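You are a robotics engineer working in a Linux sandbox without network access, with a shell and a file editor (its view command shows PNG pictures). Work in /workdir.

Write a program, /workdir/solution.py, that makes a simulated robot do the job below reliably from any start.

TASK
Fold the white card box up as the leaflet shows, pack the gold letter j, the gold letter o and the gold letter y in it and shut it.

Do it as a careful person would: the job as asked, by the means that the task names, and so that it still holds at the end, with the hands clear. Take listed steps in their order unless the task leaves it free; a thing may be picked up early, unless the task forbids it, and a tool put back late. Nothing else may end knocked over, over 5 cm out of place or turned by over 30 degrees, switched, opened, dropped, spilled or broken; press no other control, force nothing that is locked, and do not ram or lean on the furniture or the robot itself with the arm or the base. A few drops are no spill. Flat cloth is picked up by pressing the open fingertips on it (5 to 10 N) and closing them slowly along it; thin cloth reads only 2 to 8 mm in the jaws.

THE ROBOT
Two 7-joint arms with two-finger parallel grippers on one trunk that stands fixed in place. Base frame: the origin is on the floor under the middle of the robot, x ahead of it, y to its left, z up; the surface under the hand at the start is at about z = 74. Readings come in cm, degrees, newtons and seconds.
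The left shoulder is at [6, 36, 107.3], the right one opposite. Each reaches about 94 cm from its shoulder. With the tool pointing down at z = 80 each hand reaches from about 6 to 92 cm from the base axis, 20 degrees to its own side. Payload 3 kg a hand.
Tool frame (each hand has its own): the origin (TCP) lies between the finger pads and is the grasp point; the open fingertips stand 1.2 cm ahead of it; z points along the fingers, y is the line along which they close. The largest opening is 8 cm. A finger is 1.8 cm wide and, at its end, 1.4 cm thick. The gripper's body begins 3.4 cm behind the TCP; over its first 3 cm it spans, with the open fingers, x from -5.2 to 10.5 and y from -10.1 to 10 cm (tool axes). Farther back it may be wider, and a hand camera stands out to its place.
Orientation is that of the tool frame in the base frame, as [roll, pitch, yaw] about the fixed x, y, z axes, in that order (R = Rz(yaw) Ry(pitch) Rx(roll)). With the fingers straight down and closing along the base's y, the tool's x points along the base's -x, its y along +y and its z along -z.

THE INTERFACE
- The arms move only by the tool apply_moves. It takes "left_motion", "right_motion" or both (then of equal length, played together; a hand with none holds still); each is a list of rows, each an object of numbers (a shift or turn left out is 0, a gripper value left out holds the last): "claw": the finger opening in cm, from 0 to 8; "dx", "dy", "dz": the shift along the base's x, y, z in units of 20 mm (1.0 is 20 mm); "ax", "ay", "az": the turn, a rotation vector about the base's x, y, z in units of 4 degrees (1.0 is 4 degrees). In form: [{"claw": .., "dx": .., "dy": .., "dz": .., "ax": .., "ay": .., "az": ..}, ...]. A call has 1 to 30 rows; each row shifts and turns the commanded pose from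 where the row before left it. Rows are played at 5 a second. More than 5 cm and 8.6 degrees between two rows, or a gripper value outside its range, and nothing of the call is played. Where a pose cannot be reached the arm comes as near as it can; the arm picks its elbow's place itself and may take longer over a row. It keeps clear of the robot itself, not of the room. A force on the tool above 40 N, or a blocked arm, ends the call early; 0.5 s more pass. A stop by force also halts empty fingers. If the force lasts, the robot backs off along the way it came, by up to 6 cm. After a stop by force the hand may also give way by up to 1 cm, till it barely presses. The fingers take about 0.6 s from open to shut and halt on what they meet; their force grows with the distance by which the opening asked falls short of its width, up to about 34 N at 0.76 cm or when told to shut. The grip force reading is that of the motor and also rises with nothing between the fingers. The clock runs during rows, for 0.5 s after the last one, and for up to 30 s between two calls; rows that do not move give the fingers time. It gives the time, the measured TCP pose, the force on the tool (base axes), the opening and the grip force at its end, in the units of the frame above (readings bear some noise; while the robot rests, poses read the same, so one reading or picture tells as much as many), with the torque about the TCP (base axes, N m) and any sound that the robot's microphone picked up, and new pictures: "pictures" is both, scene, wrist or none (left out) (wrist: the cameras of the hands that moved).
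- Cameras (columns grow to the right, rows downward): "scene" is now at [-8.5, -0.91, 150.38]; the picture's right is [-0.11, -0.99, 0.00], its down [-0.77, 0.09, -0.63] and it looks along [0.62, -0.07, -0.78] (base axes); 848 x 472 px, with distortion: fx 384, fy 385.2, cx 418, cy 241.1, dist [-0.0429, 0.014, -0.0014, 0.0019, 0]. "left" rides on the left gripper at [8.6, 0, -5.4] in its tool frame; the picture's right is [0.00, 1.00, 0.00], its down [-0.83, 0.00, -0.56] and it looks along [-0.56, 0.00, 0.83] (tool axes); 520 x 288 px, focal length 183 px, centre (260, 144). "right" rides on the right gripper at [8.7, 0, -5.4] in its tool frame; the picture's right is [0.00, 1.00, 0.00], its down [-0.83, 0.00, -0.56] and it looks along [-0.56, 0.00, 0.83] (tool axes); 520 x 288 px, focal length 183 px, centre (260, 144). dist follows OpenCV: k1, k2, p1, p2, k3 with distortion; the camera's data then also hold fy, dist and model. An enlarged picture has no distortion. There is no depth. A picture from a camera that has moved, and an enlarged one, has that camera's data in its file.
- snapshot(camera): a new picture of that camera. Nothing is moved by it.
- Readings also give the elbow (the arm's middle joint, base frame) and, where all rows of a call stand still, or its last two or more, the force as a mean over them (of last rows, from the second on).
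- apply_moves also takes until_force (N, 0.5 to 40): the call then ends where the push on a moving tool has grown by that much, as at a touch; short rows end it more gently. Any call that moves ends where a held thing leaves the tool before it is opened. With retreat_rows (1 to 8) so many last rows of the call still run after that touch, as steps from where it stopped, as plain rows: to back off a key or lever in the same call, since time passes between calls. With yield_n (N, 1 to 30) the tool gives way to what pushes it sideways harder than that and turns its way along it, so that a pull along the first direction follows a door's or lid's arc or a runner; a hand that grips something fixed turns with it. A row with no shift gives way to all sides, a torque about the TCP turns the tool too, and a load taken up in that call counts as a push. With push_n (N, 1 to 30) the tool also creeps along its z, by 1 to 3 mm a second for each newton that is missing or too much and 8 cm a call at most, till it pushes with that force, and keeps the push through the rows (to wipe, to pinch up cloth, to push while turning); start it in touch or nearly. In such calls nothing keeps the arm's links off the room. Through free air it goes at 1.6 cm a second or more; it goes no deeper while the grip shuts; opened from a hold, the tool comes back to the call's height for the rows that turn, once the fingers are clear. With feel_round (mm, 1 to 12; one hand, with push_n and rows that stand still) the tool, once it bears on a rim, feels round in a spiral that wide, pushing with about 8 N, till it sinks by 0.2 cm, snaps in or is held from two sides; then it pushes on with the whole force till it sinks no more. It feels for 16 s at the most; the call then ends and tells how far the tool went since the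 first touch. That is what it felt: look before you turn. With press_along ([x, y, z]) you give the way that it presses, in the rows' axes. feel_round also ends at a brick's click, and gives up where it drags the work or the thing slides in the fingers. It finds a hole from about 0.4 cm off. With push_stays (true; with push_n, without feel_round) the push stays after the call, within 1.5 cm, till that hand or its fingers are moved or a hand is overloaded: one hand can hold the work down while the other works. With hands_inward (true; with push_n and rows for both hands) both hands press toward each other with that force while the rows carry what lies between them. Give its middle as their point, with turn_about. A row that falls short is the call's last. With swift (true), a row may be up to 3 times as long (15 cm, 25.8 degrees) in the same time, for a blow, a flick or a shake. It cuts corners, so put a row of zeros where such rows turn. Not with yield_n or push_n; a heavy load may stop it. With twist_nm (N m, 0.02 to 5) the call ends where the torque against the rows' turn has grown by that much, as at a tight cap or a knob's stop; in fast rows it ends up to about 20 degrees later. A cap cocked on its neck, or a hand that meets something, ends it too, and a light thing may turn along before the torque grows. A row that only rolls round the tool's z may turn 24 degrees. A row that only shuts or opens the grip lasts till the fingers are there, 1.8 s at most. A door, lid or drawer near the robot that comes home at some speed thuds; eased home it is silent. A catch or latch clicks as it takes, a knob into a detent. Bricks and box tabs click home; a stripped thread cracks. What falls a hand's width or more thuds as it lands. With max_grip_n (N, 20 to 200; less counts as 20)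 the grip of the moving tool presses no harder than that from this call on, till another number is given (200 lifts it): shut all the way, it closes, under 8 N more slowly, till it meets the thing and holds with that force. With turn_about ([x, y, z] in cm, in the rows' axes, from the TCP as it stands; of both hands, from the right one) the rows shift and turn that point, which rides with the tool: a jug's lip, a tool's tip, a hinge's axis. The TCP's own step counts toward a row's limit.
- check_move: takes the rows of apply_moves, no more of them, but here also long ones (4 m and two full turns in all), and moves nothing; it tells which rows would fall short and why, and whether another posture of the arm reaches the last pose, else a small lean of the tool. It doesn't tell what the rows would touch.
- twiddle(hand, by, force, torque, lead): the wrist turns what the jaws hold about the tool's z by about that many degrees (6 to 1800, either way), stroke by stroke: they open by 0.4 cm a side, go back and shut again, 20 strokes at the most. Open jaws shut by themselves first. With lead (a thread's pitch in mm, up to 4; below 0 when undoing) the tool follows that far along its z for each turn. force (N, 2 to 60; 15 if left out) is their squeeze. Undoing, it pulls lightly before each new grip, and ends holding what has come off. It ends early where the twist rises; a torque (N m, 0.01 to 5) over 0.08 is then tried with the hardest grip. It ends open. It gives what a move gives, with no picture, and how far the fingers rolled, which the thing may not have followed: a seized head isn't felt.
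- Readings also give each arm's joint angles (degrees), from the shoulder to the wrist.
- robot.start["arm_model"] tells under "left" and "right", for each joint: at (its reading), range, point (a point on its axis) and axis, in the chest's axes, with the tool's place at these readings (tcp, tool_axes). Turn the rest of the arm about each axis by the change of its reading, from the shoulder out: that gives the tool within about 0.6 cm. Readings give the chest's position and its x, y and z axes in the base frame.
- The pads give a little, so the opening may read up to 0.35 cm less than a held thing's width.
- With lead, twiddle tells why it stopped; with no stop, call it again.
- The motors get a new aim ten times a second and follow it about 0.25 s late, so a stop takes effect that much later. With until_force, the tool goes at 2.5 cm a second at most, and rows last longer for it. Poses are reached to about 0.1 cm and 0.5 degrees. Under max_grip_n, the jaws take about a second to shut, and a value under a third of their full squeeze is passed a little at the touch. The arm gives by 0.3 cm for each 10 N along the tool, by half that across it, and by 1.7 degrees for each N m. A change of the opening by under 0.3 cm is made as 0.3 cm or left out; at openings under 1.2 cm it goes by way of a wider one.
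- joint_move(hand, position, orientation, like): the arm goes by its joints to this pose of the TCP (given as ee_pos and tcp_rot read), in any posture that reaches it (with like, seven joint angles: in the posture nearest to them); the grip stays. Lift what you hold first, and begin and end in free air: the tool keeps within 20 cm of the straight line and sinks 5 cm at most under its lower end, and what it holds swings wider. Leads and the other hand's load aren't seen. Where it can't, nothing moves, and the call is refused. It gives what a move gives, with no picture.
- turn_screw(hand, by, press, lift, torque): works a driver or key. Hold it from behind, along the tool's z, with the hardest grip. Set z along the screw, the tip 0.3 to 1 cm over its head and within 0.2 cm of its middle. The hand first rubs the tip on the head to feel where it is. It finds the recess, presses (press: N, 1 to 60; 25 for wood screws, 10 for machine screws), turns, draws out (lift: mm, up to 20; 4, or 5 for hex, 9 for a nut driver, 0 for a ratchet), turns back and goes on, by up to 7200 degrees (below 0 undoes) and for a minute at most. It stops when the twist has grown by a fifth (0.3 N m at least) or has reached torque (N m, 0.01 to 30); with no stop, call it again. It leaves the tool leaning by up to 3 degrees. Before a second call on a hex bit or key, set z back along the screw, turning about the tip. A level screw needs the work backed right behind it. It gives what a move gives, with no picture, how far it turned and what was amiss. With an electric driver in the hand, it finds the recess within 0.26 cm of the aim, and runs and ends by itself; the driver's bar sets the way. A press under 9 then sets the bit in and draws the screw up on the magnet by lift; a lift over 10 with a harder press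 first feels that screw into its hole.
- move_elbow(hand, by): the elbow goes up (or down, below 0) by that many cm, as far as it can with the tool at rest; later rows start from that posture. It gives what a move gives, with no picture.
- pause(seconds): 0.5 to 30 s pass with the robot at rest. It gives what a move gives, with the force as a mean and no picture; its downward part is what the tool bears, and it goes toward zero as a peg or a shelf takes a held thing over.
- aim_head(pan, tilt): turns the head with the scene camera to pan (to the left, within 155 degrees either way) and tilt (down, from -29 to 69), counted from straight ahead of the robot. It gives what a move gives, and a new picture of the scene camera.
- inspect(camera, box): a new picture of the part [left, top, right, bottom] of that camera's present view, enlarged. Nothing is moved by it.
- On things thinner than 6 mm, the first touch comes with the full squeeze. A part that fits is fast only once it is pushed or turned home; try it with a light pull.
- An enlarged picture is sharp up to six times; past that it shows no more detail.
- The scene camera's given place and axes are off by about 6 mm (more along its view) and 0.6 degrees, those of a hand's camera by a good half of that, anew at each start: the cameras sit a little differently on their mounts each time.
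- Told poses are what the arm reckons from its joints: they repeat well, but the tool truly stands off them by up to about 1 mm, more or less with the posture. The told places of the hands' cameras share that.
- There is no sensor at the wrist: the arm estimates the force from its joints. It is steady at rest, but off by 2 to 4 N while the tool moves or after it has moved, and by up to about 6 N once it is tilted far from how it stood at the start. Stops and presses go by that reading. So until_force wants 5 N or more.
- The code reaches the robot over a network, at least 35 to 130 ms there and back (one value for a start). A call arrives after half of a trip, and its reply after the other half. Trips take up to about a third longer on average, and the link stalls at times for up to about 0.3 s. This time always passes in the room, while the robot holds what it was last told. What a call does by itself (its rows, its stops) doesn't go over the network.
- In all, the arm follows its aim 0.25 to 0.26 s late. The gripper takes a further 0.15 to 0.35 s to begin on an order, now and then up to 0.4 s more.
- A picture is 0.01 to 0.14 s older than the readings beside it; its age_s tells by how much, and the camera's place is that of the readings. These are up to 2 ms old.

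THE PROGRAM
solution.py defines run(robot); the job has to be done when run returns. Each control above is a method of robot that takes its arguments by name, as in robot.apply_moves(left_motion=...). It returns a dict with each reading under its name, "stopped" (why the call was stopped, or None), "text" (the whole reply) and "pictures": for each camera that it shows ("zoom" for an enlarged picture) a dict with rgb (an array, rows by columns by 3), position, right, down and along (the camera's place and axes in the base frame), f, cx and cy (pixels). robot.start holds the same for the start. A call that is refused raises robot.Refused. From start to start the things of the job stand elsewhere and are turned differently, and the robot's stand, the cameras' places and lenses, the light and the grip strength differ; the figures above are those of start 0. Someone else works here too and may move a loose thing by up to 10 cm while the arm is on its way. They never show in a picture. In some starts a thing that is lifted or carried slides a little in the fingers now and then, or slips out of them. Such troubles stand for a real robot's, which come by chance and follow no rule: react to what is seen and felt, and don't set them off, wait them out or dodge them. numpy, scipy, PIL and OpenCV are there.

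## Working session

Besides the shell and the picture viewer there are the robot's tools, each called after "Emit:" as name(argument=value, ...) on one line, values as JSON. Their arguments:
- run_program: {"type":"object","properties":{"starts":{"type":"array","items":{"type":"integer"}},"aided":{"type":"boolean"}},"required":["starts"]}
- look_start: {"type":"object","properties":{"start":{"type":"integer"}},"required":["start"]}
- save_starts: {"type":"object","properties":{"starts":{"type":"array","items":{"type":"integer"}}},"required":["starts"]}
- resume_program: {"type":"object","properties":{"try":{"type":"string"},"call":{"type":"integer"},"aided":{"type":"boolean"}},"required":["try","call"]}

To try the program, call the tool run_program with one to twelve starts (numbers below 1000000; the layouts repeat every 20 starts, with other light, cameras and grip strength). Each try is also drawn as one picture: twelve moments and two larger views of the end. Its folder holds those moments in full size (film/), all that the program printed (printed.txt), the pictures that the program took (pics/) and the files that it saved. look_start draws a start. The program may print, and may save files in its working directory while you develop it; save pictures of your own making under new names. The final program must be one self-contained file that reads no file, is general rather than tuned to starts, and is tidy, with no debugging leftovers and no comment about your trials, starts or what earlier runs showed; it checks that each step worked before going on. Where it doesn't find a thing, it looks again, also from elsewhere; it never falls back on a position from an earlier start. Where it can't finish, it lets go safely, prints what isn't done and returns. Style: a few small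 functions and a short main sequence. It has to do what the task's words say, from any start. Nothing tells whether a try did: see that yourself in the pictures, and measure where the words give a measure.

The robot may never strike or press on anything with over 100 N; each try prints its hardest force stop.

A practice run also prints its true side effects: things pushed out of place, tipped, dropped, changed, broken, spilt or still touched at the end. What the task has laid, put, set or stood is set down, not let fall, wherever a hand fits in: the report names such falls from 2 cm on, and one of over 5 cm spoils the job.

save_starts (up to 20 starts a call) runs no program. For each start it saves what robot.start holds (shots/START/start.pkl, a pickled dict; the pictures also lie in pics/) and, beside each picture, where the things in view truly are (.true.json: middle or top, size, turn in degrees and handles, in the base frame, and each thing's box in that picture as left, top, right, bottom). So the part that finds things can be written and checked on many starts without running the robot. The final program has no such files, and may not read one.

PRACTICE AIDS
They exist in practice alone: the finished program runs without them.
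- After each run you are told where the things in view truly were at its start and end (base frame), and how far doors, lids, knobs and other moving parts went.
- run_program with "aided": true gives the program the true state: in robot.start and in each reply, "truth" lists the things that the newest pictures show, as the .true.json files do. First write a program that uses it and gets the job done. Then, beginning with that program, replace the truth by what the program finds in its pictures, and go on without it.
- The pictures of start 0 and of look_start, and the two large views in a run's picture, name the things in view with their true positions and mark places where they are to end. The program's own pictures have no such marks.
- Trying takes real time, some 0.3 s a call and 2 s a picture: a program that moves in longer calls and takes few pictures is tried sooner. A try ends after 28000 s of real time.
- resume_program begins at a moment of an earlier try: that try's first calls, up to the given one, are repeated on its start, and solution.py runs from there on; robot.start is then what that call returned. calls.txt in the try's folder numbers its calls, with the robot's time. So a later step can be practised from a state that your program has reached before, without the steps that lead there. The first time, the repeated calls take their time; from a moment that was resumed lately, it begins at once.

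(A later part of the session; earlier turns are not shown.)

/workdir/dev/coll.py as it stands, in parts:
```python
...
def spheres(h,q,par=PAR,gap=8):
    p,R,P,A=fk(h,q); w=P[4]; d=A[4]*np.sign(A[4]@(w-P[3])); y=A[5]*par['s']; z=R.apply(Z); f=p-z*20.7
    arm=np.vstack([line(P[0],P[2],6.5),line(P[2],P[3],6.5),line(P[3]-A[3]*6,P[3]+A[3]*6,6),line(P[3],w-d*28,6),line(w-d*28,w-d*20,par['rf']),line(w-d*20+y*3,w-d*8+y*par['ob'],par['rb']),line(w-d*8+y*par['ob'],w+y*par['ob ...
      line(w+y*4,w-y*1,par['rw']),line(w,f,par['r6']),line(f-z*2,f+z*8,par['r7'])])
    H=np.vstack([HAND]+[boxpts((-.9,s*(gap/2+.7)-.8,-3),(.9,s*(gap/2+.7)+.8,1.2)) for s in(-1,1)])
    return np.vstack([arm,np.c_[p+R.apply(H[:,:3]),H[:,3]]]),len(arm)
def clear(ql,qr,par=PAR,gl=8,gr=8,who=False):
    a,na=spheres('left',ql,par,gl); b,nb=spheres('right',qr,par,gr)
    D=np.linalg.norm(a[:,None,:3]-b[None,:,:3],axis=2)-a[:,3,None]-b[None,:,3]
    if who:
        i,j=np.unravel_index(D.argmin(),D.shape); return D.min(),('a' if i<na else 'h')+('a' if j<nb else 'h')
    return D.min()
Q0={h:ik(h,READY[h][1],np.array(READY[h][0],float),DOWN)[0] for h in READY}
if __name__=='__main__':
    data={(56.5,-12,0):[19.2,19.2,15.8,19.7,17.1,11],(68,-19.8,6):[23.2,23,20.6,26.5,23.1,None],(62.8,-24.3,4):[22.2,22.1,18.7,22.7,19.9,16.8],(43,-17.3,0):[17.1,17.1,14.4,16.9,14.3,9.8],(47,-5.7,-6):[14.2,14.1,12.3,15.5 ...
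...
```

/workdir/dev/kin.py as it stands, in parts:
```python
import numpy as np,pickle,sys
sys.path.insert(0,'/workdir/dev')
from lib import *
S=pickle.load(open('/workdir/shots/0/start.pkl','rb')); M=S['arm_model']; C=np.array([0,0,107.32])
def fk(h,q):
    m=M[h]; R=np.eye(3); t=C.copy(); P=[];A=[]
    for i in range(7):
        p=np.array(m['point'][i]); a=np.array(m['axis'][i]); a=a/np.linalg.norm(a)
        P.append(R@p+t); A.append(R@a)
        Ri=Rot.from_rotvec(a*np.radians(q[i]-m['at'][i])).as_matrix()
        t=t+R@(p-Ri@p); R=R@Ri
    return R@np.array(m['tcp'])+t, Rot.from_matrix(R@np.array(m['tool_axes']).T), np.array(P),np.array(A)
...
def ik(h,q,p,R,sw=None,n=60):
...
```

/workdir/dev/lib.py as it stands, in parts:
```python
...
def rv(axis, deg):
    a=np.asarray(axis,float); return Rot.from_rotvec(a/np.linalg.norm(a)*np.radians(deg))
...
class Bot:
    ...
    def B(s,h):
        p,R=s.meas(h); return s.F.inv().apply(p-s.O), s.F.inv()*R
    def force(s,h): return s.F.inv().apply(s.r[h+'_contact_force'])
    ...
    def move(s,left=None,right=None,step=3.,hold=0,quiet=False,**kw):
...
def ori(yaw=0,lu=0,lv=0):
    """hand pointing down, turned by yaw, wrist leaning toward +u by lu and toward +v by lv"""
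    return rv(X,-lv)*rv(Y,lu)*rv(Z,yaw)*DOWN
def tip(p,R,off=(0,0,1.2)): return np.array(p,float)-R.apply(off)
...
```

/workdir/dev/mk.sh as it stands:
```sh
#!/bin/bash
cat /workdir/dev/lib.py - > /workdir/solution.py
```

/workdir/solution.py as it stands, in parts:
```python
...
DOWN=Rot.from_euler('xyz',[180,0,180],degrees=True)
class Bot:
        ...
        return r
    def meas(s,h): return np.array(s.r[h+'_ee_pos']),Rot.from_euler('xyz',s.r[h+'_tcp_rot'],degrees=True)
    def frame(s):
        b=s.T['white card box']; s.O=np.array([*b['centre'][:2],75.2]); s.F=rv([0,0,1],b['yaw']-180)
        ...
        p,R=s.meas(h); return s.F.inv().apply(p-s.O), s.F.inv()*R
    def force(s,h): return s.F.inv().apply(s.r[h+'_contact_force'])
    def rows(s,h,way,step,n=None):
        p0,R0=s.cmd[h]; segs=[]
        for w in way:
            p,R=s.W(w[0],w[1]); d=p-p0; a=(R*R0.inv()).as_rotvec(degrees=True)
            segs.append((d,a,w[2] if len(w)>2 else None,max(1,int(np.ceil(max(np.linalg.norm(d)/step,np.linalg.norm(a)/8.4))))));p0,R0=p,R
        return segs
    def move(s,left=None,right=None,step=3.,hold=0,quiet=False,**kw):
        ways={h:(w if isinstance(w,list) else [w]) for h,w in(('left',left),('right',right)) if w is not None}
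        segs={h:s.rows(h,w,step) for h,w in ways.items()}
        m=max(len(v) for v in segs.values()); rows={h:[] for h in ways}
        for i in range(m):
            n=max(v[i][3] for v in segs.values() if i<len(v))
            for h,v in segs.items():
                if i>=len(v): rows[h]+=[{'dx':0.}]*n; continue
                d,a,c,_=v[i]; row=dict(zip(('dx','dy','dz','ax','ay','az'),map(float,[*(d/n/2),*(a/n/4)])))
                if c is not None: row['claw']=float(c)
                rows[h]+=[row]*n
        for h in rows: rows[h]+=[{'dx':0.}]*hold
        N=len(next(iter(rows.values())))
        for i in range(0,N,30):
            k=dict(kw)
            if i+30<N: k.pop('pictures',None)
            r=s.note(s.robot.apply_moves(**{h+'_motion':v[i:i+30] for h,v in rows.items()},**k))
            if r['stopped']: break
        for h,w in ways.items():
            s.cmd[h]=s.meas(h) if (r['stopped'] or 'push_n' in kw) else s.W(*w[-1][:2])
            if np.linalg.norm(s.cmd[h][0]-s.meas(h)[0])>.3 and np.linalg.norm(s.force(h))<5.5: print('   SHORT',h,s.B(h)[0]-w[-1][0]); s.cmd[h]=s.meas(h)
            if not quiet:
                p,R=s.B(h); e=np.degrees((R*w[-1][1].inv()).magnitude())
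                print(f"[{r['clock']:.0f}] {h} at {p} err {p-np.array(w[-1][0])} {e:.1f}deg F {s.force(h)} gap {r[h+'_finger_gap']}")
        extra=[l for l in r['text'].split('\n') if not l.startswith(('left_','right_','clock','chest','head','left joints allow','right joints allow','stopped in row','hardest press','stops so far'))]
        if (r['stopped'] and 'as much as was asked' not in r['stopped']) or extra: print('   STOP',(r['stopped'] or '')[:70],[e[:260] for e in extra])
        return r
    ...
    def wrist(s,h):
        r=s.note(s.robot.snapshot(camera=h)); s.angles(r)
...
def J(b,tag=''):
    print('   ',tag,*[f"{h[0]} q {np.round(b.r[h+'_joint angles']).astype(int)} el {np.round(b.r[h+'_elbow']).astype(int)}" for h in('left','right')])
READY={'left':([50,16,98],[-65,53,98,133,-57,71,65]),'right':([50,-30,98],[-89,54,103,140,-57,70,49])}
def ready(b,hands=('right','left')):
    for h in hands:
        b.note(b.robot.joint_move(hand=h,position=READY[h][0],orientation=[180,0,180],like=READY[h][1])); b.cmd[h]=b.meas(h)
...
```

```bash
cd /workdir
cat <<'E' | dev/mk.sh
def run(robot):
    b=Bot(robot); b.O=np.array([56.5,-12,75.2]); b.F=rv(Z,-3)
    def trial(name,R0,off,G,v,pre,A=(3,6,9,11.5),follow=0):
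        def P(u,z,a=0):
            R=rv(Y,a*follow)*R0; return (tip([-u,v,z],R,off),R,G)
        b.move(left=[P(14.5,2),P(14.5,.4)],quiet=True)
        b.move(left=P(14.5,-.4),until_force=6,step=.15,quiet=True)
        z=b.B('left')[0][2]-P(0,0)[0][2]+.03
        b.move(left=P(14.5,z),quiet=True)
        b.move(left=P(13,z),until_force=6,step=.1,quiet=True)
        e=-(b.B('left')[0][0]-P(0,0)[0][0]); print(name,pre,'z %.2f e %.2f'%(z,e)); out=[]
        for a in (0,)+A:
            t=np.radians(a); dz=5.35*np.sin(t)
            b.move(left=P(e-pre-5.35*(1-np.cos(t)),z+dz,a),step=.2,quiet=True)
            r=robot.snapshot(camera='left'); a=[t['now'] for t in r['truth'] if t['name'].endswith('right side')][0]
            f=b.force('left')
            out.append('%.1f P%.0f,%.1f'%(a,-f[0],f[2]))
            if -f[0]<3.5: break
        print('   ',' | '.join(out))
        b.move(left=[P(e+.5,z+dz),P(e+.5,3)],quiet=True)
    trial('x1 yaw-8',ori(-8,1,-2),(-.9,-5.35,1.2),8,-3,.6)
    trial('x1 yaw+8',ori(8,1,-2),(-.9,-5.35,1.2),8,-3,.6)
    trial('x1 yaw-25',ori(-25,1,2),(-.9,5.35,1.2),8,-1,.6)
    trial('x2 lowpre',ori(0,1),(-.9,0,1.2),8,0,.35)
    trial('x2 hipre',ori(0,1),(-.9,0,1.2),8,0,.9)
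    trial('x1 in8',ori(0,8,-1.5),(-.9,-5.35,1.2),8,-4,.6,A=(3,6,9,12,15,18,21,25,30))
    trial('x1 follow',ori(0,4,-1.5),(-.9,-5.35,1.2),8,-4,.6,A=(3,6,9,12,15,18),follow=.7)
E
```

```text
(no output)
```

Emit:
resume_program(try="027_start0", call=20, aided=true)

```text
start 0: the program ran to its end; ended at 134 s after 109 calls; force stops 0; side effects: letter box is still touched; picture: runs/031_start0/film.png
truly, at the start (base frame, cm): white card box middle [56.5, -11.9, 75.3], turned 177.0 degrees; gold letter j middle [72.7, 12.4, 76.0], turned -86.0 degrees; white card box inside top [56.5, -12.1, 75.5], turned 177.0 degrees; gold letter o middle [58.1, 14.6, 76.0], turned -97.0 degrees; gold letter y middle [49.2, 15.1, 76.0], turned -148.0 degrees; white card box right side middle [45.2, -11.4, 75.3], turned to -0.0 degrees (shut 90.0, open 0.0); white card box right back ear middle [44.7, -22.1, 75.3], turned to 0.0 degrees (shut 90.0, open 0.0); white card box back wall middle [56.0, -22.7, 75.3], turned to -0.0 degrees (shut 90.0, open 0.0); red t-shirt middle [76.0, 37.5, 77.6], its own corners (two of the hem, then the upper outer ends) [[75.6, 45.4, 74.5], [76.4, 38.2, 74.5], [66.2, 32.6, 74.5], [83.7, 43.0, 74.5]], the middle of its top edge [73.7, 29.1, 74.9], 20% lying open; shirt basket middle [75.1, 37.8, 78.0], turned -180.0 degrees; white card box right front ear middle [45.7, -0.6, 75.3], turned to -0.0 degrees (shut 90.0, open 0.0); white card box right lid wing middle [45.3, -32.9, 75.3], turned to 0.0 degrees (shut 90.0, open 0.0); white card box front wall middle [57.0, -1.1, 75.3], turned to -0.0 degrees (shut 90.0, open 0.0); white card box lid middle [55.5, -33.0, 75.3], turned to 0.0 degrees (shut 90.0, open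 0.0); white card box left side middle [67.8, -12.5, 75.3], turned to -0.0 degrees (shut 90.0, open 0.0); packing board middle [67.2, -15.1, 74.6], turned -93.0 degrees
truly, at the end (base frame, cm): white card box middle [56.8, -12.0, 75.3], turned 176.0 degrees; gold letter j middle [72.7, 12.4, 76.0], turned -86.0 degrees; white card box inside top [56.8, -12.1, 75.5], turned 176.0 degrees; gold letter o middle [58.1, 14.6, 76.0], turned -97.0 degrees; gold letter y middle [49.2, 15.1, 76.0], turned -148.0 degrees; white card box right side middle [45.6, -11.2, 75.3], turned to 0.1 degrees (shut 90.0, open 0.0); white card box back wall middle [56.1, -22.8, 75.3], turned to 0.1 degrees (shut 90.0, open 0.0); packing board middle [67.2, -15.1, 74.6], turned -93.0 degrees; white card box left side middle [68.1, -12.7, 75.4], turned to 0.1 degrees (shut 90.0, open 0.0); white card box left back ear middle [67.4, -23.4, 75.4], turned to 0.1 degrees (shut 90.0, open 0.0); white card box right front ear middle [46.3, -0.5, 75.4], turned to 0.0 degrees (shut 90.0, open 0.0); white card box right back ear middle [44.9, -22.0, 75.4], turned to 0.1 degrees (shut 90.0, open 0.0); white card box front wall middle [57.5, -1.1, 75.4], turned to 0.0 degrees (shut 90.0, open 0.0); white card box lid middle [55.5, -33.0, 75.4], turned to -0.1 degrees (shut 90.0, open 0.0); white card box left front ear middle [68.8, -2.0, 75.4], turned to -0.0 degrees (shut 90.0, open 0.0); white card box wall top middle [57.7, 1.8, 75.4], turned to -0.0 degrees (shut 90.0, open 0.0)
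truly, parts that move: white card box right side turns from 90 (shut) to 0 (open) degrees: -0 at the start, -0 to 15.1 on the way, 0.1 at the end; white card box right back ear turns from 90 (shut) to 0 (open) degrees: 0 at the start, 0 to 0.1 on the way, 0.1 at the end; white card box back wall turns from 90 (shut) to 0 (open) degrees: -0 at the start, -0 to 0.2 on the way, 0.1 at the end; white card box right front ear turns from 90 (shut) to 0 (open) degrees: -0 at the start, -0 to -0 on the way, 0 at the end; white card box right lid wing turns from 90 (shut) to 0 (open) degrees: 0 at the start, 0 to 0 on the way, 0 at the end; white card box front wall turns from 90 (shut) to 0 (open) degrees: -0 at the start, -0 to -0 on the way, 0 at the end; white card box lid turns from 90 (shut) to 0 (open) degrees: 0 at the start, -0.1 to 0 on the way, -0.1 at the end; white card box left side turns from 90 (shut) to 0 (open) degrees: -0 at the start, -0 to 0.1 on the way, 0.1 at the end
x1 yaw-8 0.6 z 0.04 e 14.18
    0.0 P10,2.8 | 1.7 P10,-0.5 | 3.8 P11,-1.4 | 6.2 P10,-2.3 | 8.9 P9,-2.7
x1 yaw+8 0.6 z 0.02 e 13.77
    0.0 P14,2.7 | 1.1 P13,-2.0 | 4.1 P13,-2.0 | 7.5 P12,-1.2 | 9.7 P12,-1.4
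x1 yaw-25 0.6 z 0.04 e 13.76
    0.1 P13,-1.2 | 1.8 P12,-1.8 | 4.6 P13,-1.4 | 7.2 P12,-2.5 | 9.3 P11,-2.5
x2 lowpre 0.35 z 0.03 e 13.72
    0.1 P8,-0.7 | 2.3 P9,-1.3 | 5.1 P9,-2.2 | 0.7 P1,-0.6
x2 hipre 0.9 z 0.04 e 13.74
    0.0 P19,2.5 | 1.3 P18,-0.6 | 4.9 P18,-1.5 | 6.5 P17,-1.5 | 0.7 P3,-2.0
x1 in8 0.6 z 0.03 e 13.83
    0.7 P9,2.2 | 2.0 P8,-1.6 | 4.9 P7,-1.4 | 7.3 P7,-1.5 | 10.7 P7,-3.4 | 0.1 P1,0.2
x1 follow 0.6 z -0.01 e 13.85
    0.0 P11,2.5 | 1.9 P12,-0.5 | 4.2 P12,-0.2 | 7.1 P11,-1.6 | 10.1 P11,-2.2 | 12.6 P10,-1.0 | 15.1 P11,-1.6
```

```bash
cd /workdir
cat > dev/fake.py <<'E'
import sys,io,contextlib,json,importlib.util,traceback
sys.path.insert(0,'/workdir/dev')
from coll import *
def truth(i):
    T={}
    for c in ('scene','left','right'):
        for t in json.load(open(f'/workdir/shots/{i}/pics/000_{c}.true.json'))['things']: T[t['name']]=t
    return T
class Fake:
    class Refused(Exception): pass
    def __init__(s,i):
        s.S=pickle.load(open(f'/workdir/shots/{i}/start.pkl','rb')); s.T=truth(i); s.n=0; s.log=[]
        s.q={h:np.array(s.S[h+'_joint angles']) for h in READY}; s.g={h:8 for h in READY}
        s.pose={h:(np.array(s.S[h+'_ee_pos']),Rot.from_euler('xyz',s.S[h+'_tcp_rot'],degrees=True)) for h in READY}
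        b=s.T['white card box']; F=rv(Z,b['yaw']-180); c=np.array([*b['centre'][:2],75.2])+F.apply([26.4,-2.6,0]); yaw=b['yaw']-180
        if 'box leaflet' in s.T: c=np.array([*s.T['box leaflet']['centre'][:2],75.2]); yaw=s.T['box leaflet']['yaw']+90
        s.leaf=(c,rv(Z,yaw)); s.start=dict(s.reply(),pictures=s.S['pictures'])
    def reply(s,stopped=None):
        r=dict(stopped=stopped,text='',clock=s.n,truth=list(s.T.values()),pictures=s.S['pictures'])
        for h in READY:
            r.update({h+'_ee_pos':s.pose[h][0].tolist(),h+'_tcp_rot':s.pose[h][1].as_euler('xyz',degrees=True).tolist(),h+'_contact_force':[0,0,0],h+'_finger_gap':s.g[h],h+'_joint angles':s.q[h].tolist(),h+'_elbow':[0,0,0]})
        return r
    def joint_move(s,hand,position,orientation,like=None):
        s.pose[hand]=(np.array(position,float),Rot.from_euler('xyz',orientation,degrees=True)); s.q[hand]=ik(hand,like if like is not None else s.q[hand],*s.pose[hand])[0]; return s.reply()
    def apply_moves(s,left_motion=None,right_motion=None,until_force=None,**k):
        s.n+=1; rows={h:m for h,m in(('left',left_motion),('right',right_motion)) if m}; N=len(next(iter(rows.values())))
        if until_force: N=max(1,int(N*.48))
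        fr=[f for f in traceback.extract_stack() if 'solution' in f.filename and f.name not in('move','run','both','go')]; tag=f'{fr[0].name}:{fr[0].lineno}' if fr else 'run'
        acc=0
        for i in range(N):
            for h,m in rows.items():
                r=m[i]; d=np.array([r.get(k,0) for k in('dx','dy','dz')])*2; a=np.array([r.get(k,0) for k in('ax','ay','az')])*4
                s.pose[h]=(s.pose[h][0]+d,Rot.from_rotvec(a,degrees=True)*s.pose[h][1]); s.g[h]=r.get('claw',s.g[h]); acc+=np.linalg.norm(d)+np.linalg.norm(a)*.3
            if acc<4 and i<N-1: continue
            acc=0
            for h in rows:
                s.q[h],e=ik(h,s.q[h],*s.pose[h],n=12); q=s.q[h]; rg=np.array(M[h]['range']); lim=np.minimum(q-rg[:,0],rg[:,1]-q); P=fk(h,q)[2]
                s.log.append(('reach',71.9-np.linalg.norm(P[4]-P[0])-(e*30 if e>.01 else 0),tag+h[0])); s.log.append(('joint',lim.min(),tag+h[0]+str(lim.argmin()+1)))
                S_,na=spheres(h,q,gap=s.g[h]); S_[:,:3]+=0; L=s.leaf[1].inv().apply(S_[:,:3]-s.leaf[0]); L[:,0]+=26.4
                t=np.clip(((L[:,0]-17)*.485+L[:,2]*.874),0,30.3); near=np.c_[17+.485*t,np.clip(L[:,1],-21,21),.874*t]
                s.log.append(('leaf',(np.linalg.norm(L-near,axis=1)*np.where((L[:,0]>near[:,0]+.01)&(L[:,2]<26)&(abs(L[:,1])<21),-1,1)-S_[:,3]).min(),tag+h[0]))
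            c,w=clear(s.q['left'],s.q['right'],gl=s.g['left'],gr=s.g['right'],who=True); s.log.append(('arms',c,tag+w))
        return s.reply('as much as was asked' if until_force else None)
    def __getattr__(s,k): return lambda *a,**kw:s.reply()
if __name__=='__main__':
    sp=importlib.util.spec_from_file_location('solution','/workdir/solution.py'); m=importlib.util.module_from_spec(sp); sp.loader.exec_module(m)
    for i in map(int,sys.argv[1:] or (10,3,16,13,12,15,4,0)):
        f=Fake(i)
        with contextlib.redirect_stdout(io.StringIO()): m.run(f)
        out=[]
        for k,th in(('arms',2),('leaf',1.2),('reach',1),('joint',5)):
            L={}
            for kk,v,t in f.log:
                if kk==k: L[t]=min(v,L.get(t,99))
            L=sorted((v,t) for t,v in L.items()); out.append(k+' '+' '.join(f'{v:.1f}@{t}' for j,(v,t) in enumerate(L[:4]) if j==0 or v<th))
        print(i,' | '.join(out))
E
cat > dev/st_sides.py <<'E'
def pin(b,h,u,v,R,G=8,low=(.9,0,1.2)):
    P=lambda z:(tip([u,v,z],R,low),R,G)
    b.move(**{h:P(.8)},quiet=True)
    b.move(**{h:P(-.6)},until_force=6,step=.15,quiet=True)
    b.move(**{h:b.B(h)},push_n=25,push_stays=True,press_along=[0,0,-1],hold=6,quiet=True)
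def touch(b,h,P,z0=.5,z1=-1.6):
    b.move(**{h:P(z0)},quiet=True)
    b.move(**{h:P(z1)},until_force=6,step=.15,quiet=True)
    return b.B(h)[0][2]-P(0)[0][2]
def shift(b,d):
    R=ori(0,-10); P=lambda u,z:(tip([u,-3,z],R,(.9,0,1.2)),R,8)
    b.move(right=P(14.7,7),quiet=True)
    z=touch(b,'right',lambda z:P(14.7,z))+.04
    b.move(right=[P(14.7,z),P(14-d,z),P(14.7-d,z),P(14.7-d,2)],step=.4,quiet=True)
    b.O=b.O+b.F.apply([-d,0,0])
def lift_side(b,h,s,v):
    l0=-4
    def P(u,z,lean=l0):
        R=ori(0,s*lean,s*2)*DOWN.inv()*ori(20)
        return (tip([s*u,v,z],R,(s*.9,s*1.35,1.2)),R,0)
    b.move(**{h:P(14.7,2)},quiet=True)
    z=touch(b,h,lambda z:P(14.7,z))+.03
    z=max(z,-.6)
    b.move(**{h:P(14.7,z)},quiet=True)
    b.move(**{h:P(13.2,z)},until_force=6,step=.1,quiet=True)
    e=s*(b.B(h)[0][0]-P(0,0)[0][0]); print('board',z,'edge',e,b.force(h))
    r=5.35-.6
    b.move(**{h:P(e-.6,z)},step=.2,hold=1)
    b.move(**{h:[P(e-5.35+r*np.cos(t),z+r*np.sin(t)) for t in np.radians([4,8,12,17,22,28,34,40])]},step=.3,hold=1)
    b.wrist(h)
    b.move(**{h:[P(e-2.7,3.6,4),P(e-4.1,4,10)]},step=.4,hold=1)
    b.wrist(h)
    b.move(**{h:[P(e+.5,4,l0)]},step=1,quiet=True)
def sides(b,dbg=True):
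    RL=ori(-90,0,20); RR=ori(90,0,-20); RF=ori(0,-7)
    shift(b,3)
    b.move(left=([-4,6,7],RL,8),quiet=True)
    pin(b,'left',-4,5,RL)
    lift_side(b,'right',1,4)
    b.move(left=[([-4,6,9],RL),([-15.6,1,6],ori(0,0),0)],right=[([14,-1,9],RF),([7,-8,10],ori(45),8),([3,-6,6],RR,8)],quiet=True)
    pin(b,'right',3,-5,RR)
    lift_side(b,'left',-1,-4)
    b.move(right=[([3,-6,9],RR),([7,-8,10],ori(45),8),([14,0,9],RF,6)],quiet=True)
    G=6
    def P(s,u,z,lean):
        R=ori(0,s*lean,0)
        return (tip([s*u,0,z],R,(s*.9,0,1.2)),R,G)
    def both(L,**k): return b.move(left=[P(-1,u,z,ln) for u,z,ln,lf in L],right=[P(1,u,z,lf) for u,z,ln,lf in L],**k)
    both([(14,5,4,-2),(14,2,4,-2)],quiet=True); b.wrist('right')
    both([(12.5,2.3,8,2),(11,3.3,14,5),(9,4,20,10)],step=.5,hold=2)
    if dbg: b.wrist('right')
    r=4.6
    arc=lambda a,ln,lf:(8.65+r*np.cos(np.radians(a))+.15*np.sin(np.radians(a)),.15+r*np.sin(np.radians(a))-.15*np.cos(np.radians(a)),ln,lf)
    both([arc(100,24,14),arc(110,26,18),arc(120,28,22),arc(130,30,25),arc(141,32,28)],step=.5,hold=10)
    if dbg: b.wrist('right')
    both([arc(120,28,22),(9,6.5,20,12),(13,9,10,2)],step=1,quiet=True)
    if dbg: b.wrist('right')
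E
cat dev/st_sides.py - <<'E' | dev/mk.sh
def run(robot):
    b=Bot(robot); b.frame(); ready(b)
    sides(b)
E
time python3 dev/fake.py; python3 -c "
import sys; sys.path.insert(0,'dev')
from kin import *
P=fk('left',[0,0,0,26.8,0,60,0])[2]; print(np.linalg.norm(P[4]-P[0]))
for a in (6,15,27,40,50): P=fk('left',[0,0,0,a,0,60,0])[2]; print(a,np.linalg.norm(P[4]-P[0]))"
```

```text
10 arms -1.7@sides:143aa -1.0@sides:144aa -0.4@sides:140aa 0.9@sides:150aa | leaf 0.8@sides:137r | reach 1.8@sides:155r | joint 10.7@sides:139l2
3 arms -1.3@sides:143aa 0.1@sides:144aa 0.8@sides:140aa 1.5@sides:140hh | leaf 0.8@sides:137r | reach 2.2@sides:143l | joint 10.9@sides:143l7
16 arms 0.5@sides:143hh 0.6@sides:140aa 0.6@sides:144aa 0.9@sides:143aa | leaf 0.8@sides:137r | reach 0.1@sides:155r 0.5@sides:140r | joint 11.6@sides:140r2
13 arms 0.5@sides:143hh 0.9@sides:143aa 1.3@sides:143ha 1.3@sides:140hh | leaf 0.8@sides:137r | reach 6.9@sides:143l | joint 10.3@sides:143l7
12 arms 0.5@sides:143hh 1.0@sides:144aa 1.3@sides:140hh 1.8@sides:143ha | leaf 0.9@sides:137r | reach 16.6@sides:143l | joint -15.7@sides:143l7 -9.6@sides:155l7 -7.4@sides:157l7 -6.7@sides:150l7
15 arms 0.5@sides:143hh 1.3@sides:140hh 2.0@sides:144hh | leaf 0.9@sides:137r | reach 15.1@sides:140r | joint -9.7@sides:143l7 -5.0@sides:155l7 -2.1@sides:157l7 1.2@sides:150l7
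4 arms 0.5@sides:143hh 1.3@sides:140hh 2.0@sides:144hh | leaf 0.8@sides:137r | reach 5.4@sides:140r | joint -1.1@sides:143l7 2.4@sides:155l7
0 arms 0.5@sides:143hh 1.3@sides:140hh 1.7@sides:143ha 2.0@sides:144hh | leaf 0.8@sides:137r | reach 10.1@sides:140r | joint 0.5@sides:143l7 4.1@sides:155l7
71.93135965819687
6 70.76471003151265
15 71.55640008153718
27 71.93120285079534
40 71.45553315863819
50 70.46920559808653
real	0m10.825s
user	0m9.329s
sys	0m1.420s
```

```bash
cd /workdir; ls; ls dev runs | head -80
```

```text
dev
pics
runs
shots
solution.py
start0
dev:
coll.py
fake.py
kin.py
lib.py
mk.sh
mont.py
st_sides.py

runs:
002_start6
003_start0
004_start0
005_start0
006_start0
007_start0
008_start0
009_start0
010_start0
011_start0
012_start0
013_start0
014_start0
015_start0
016_start0
017_start0
018_start0
019_start0
020_start0
021_start0
022_start0
023_start0
024_start0
025_start0
026_start0
027_start0
028_start0
029_start0
030_start0
031_start0
```

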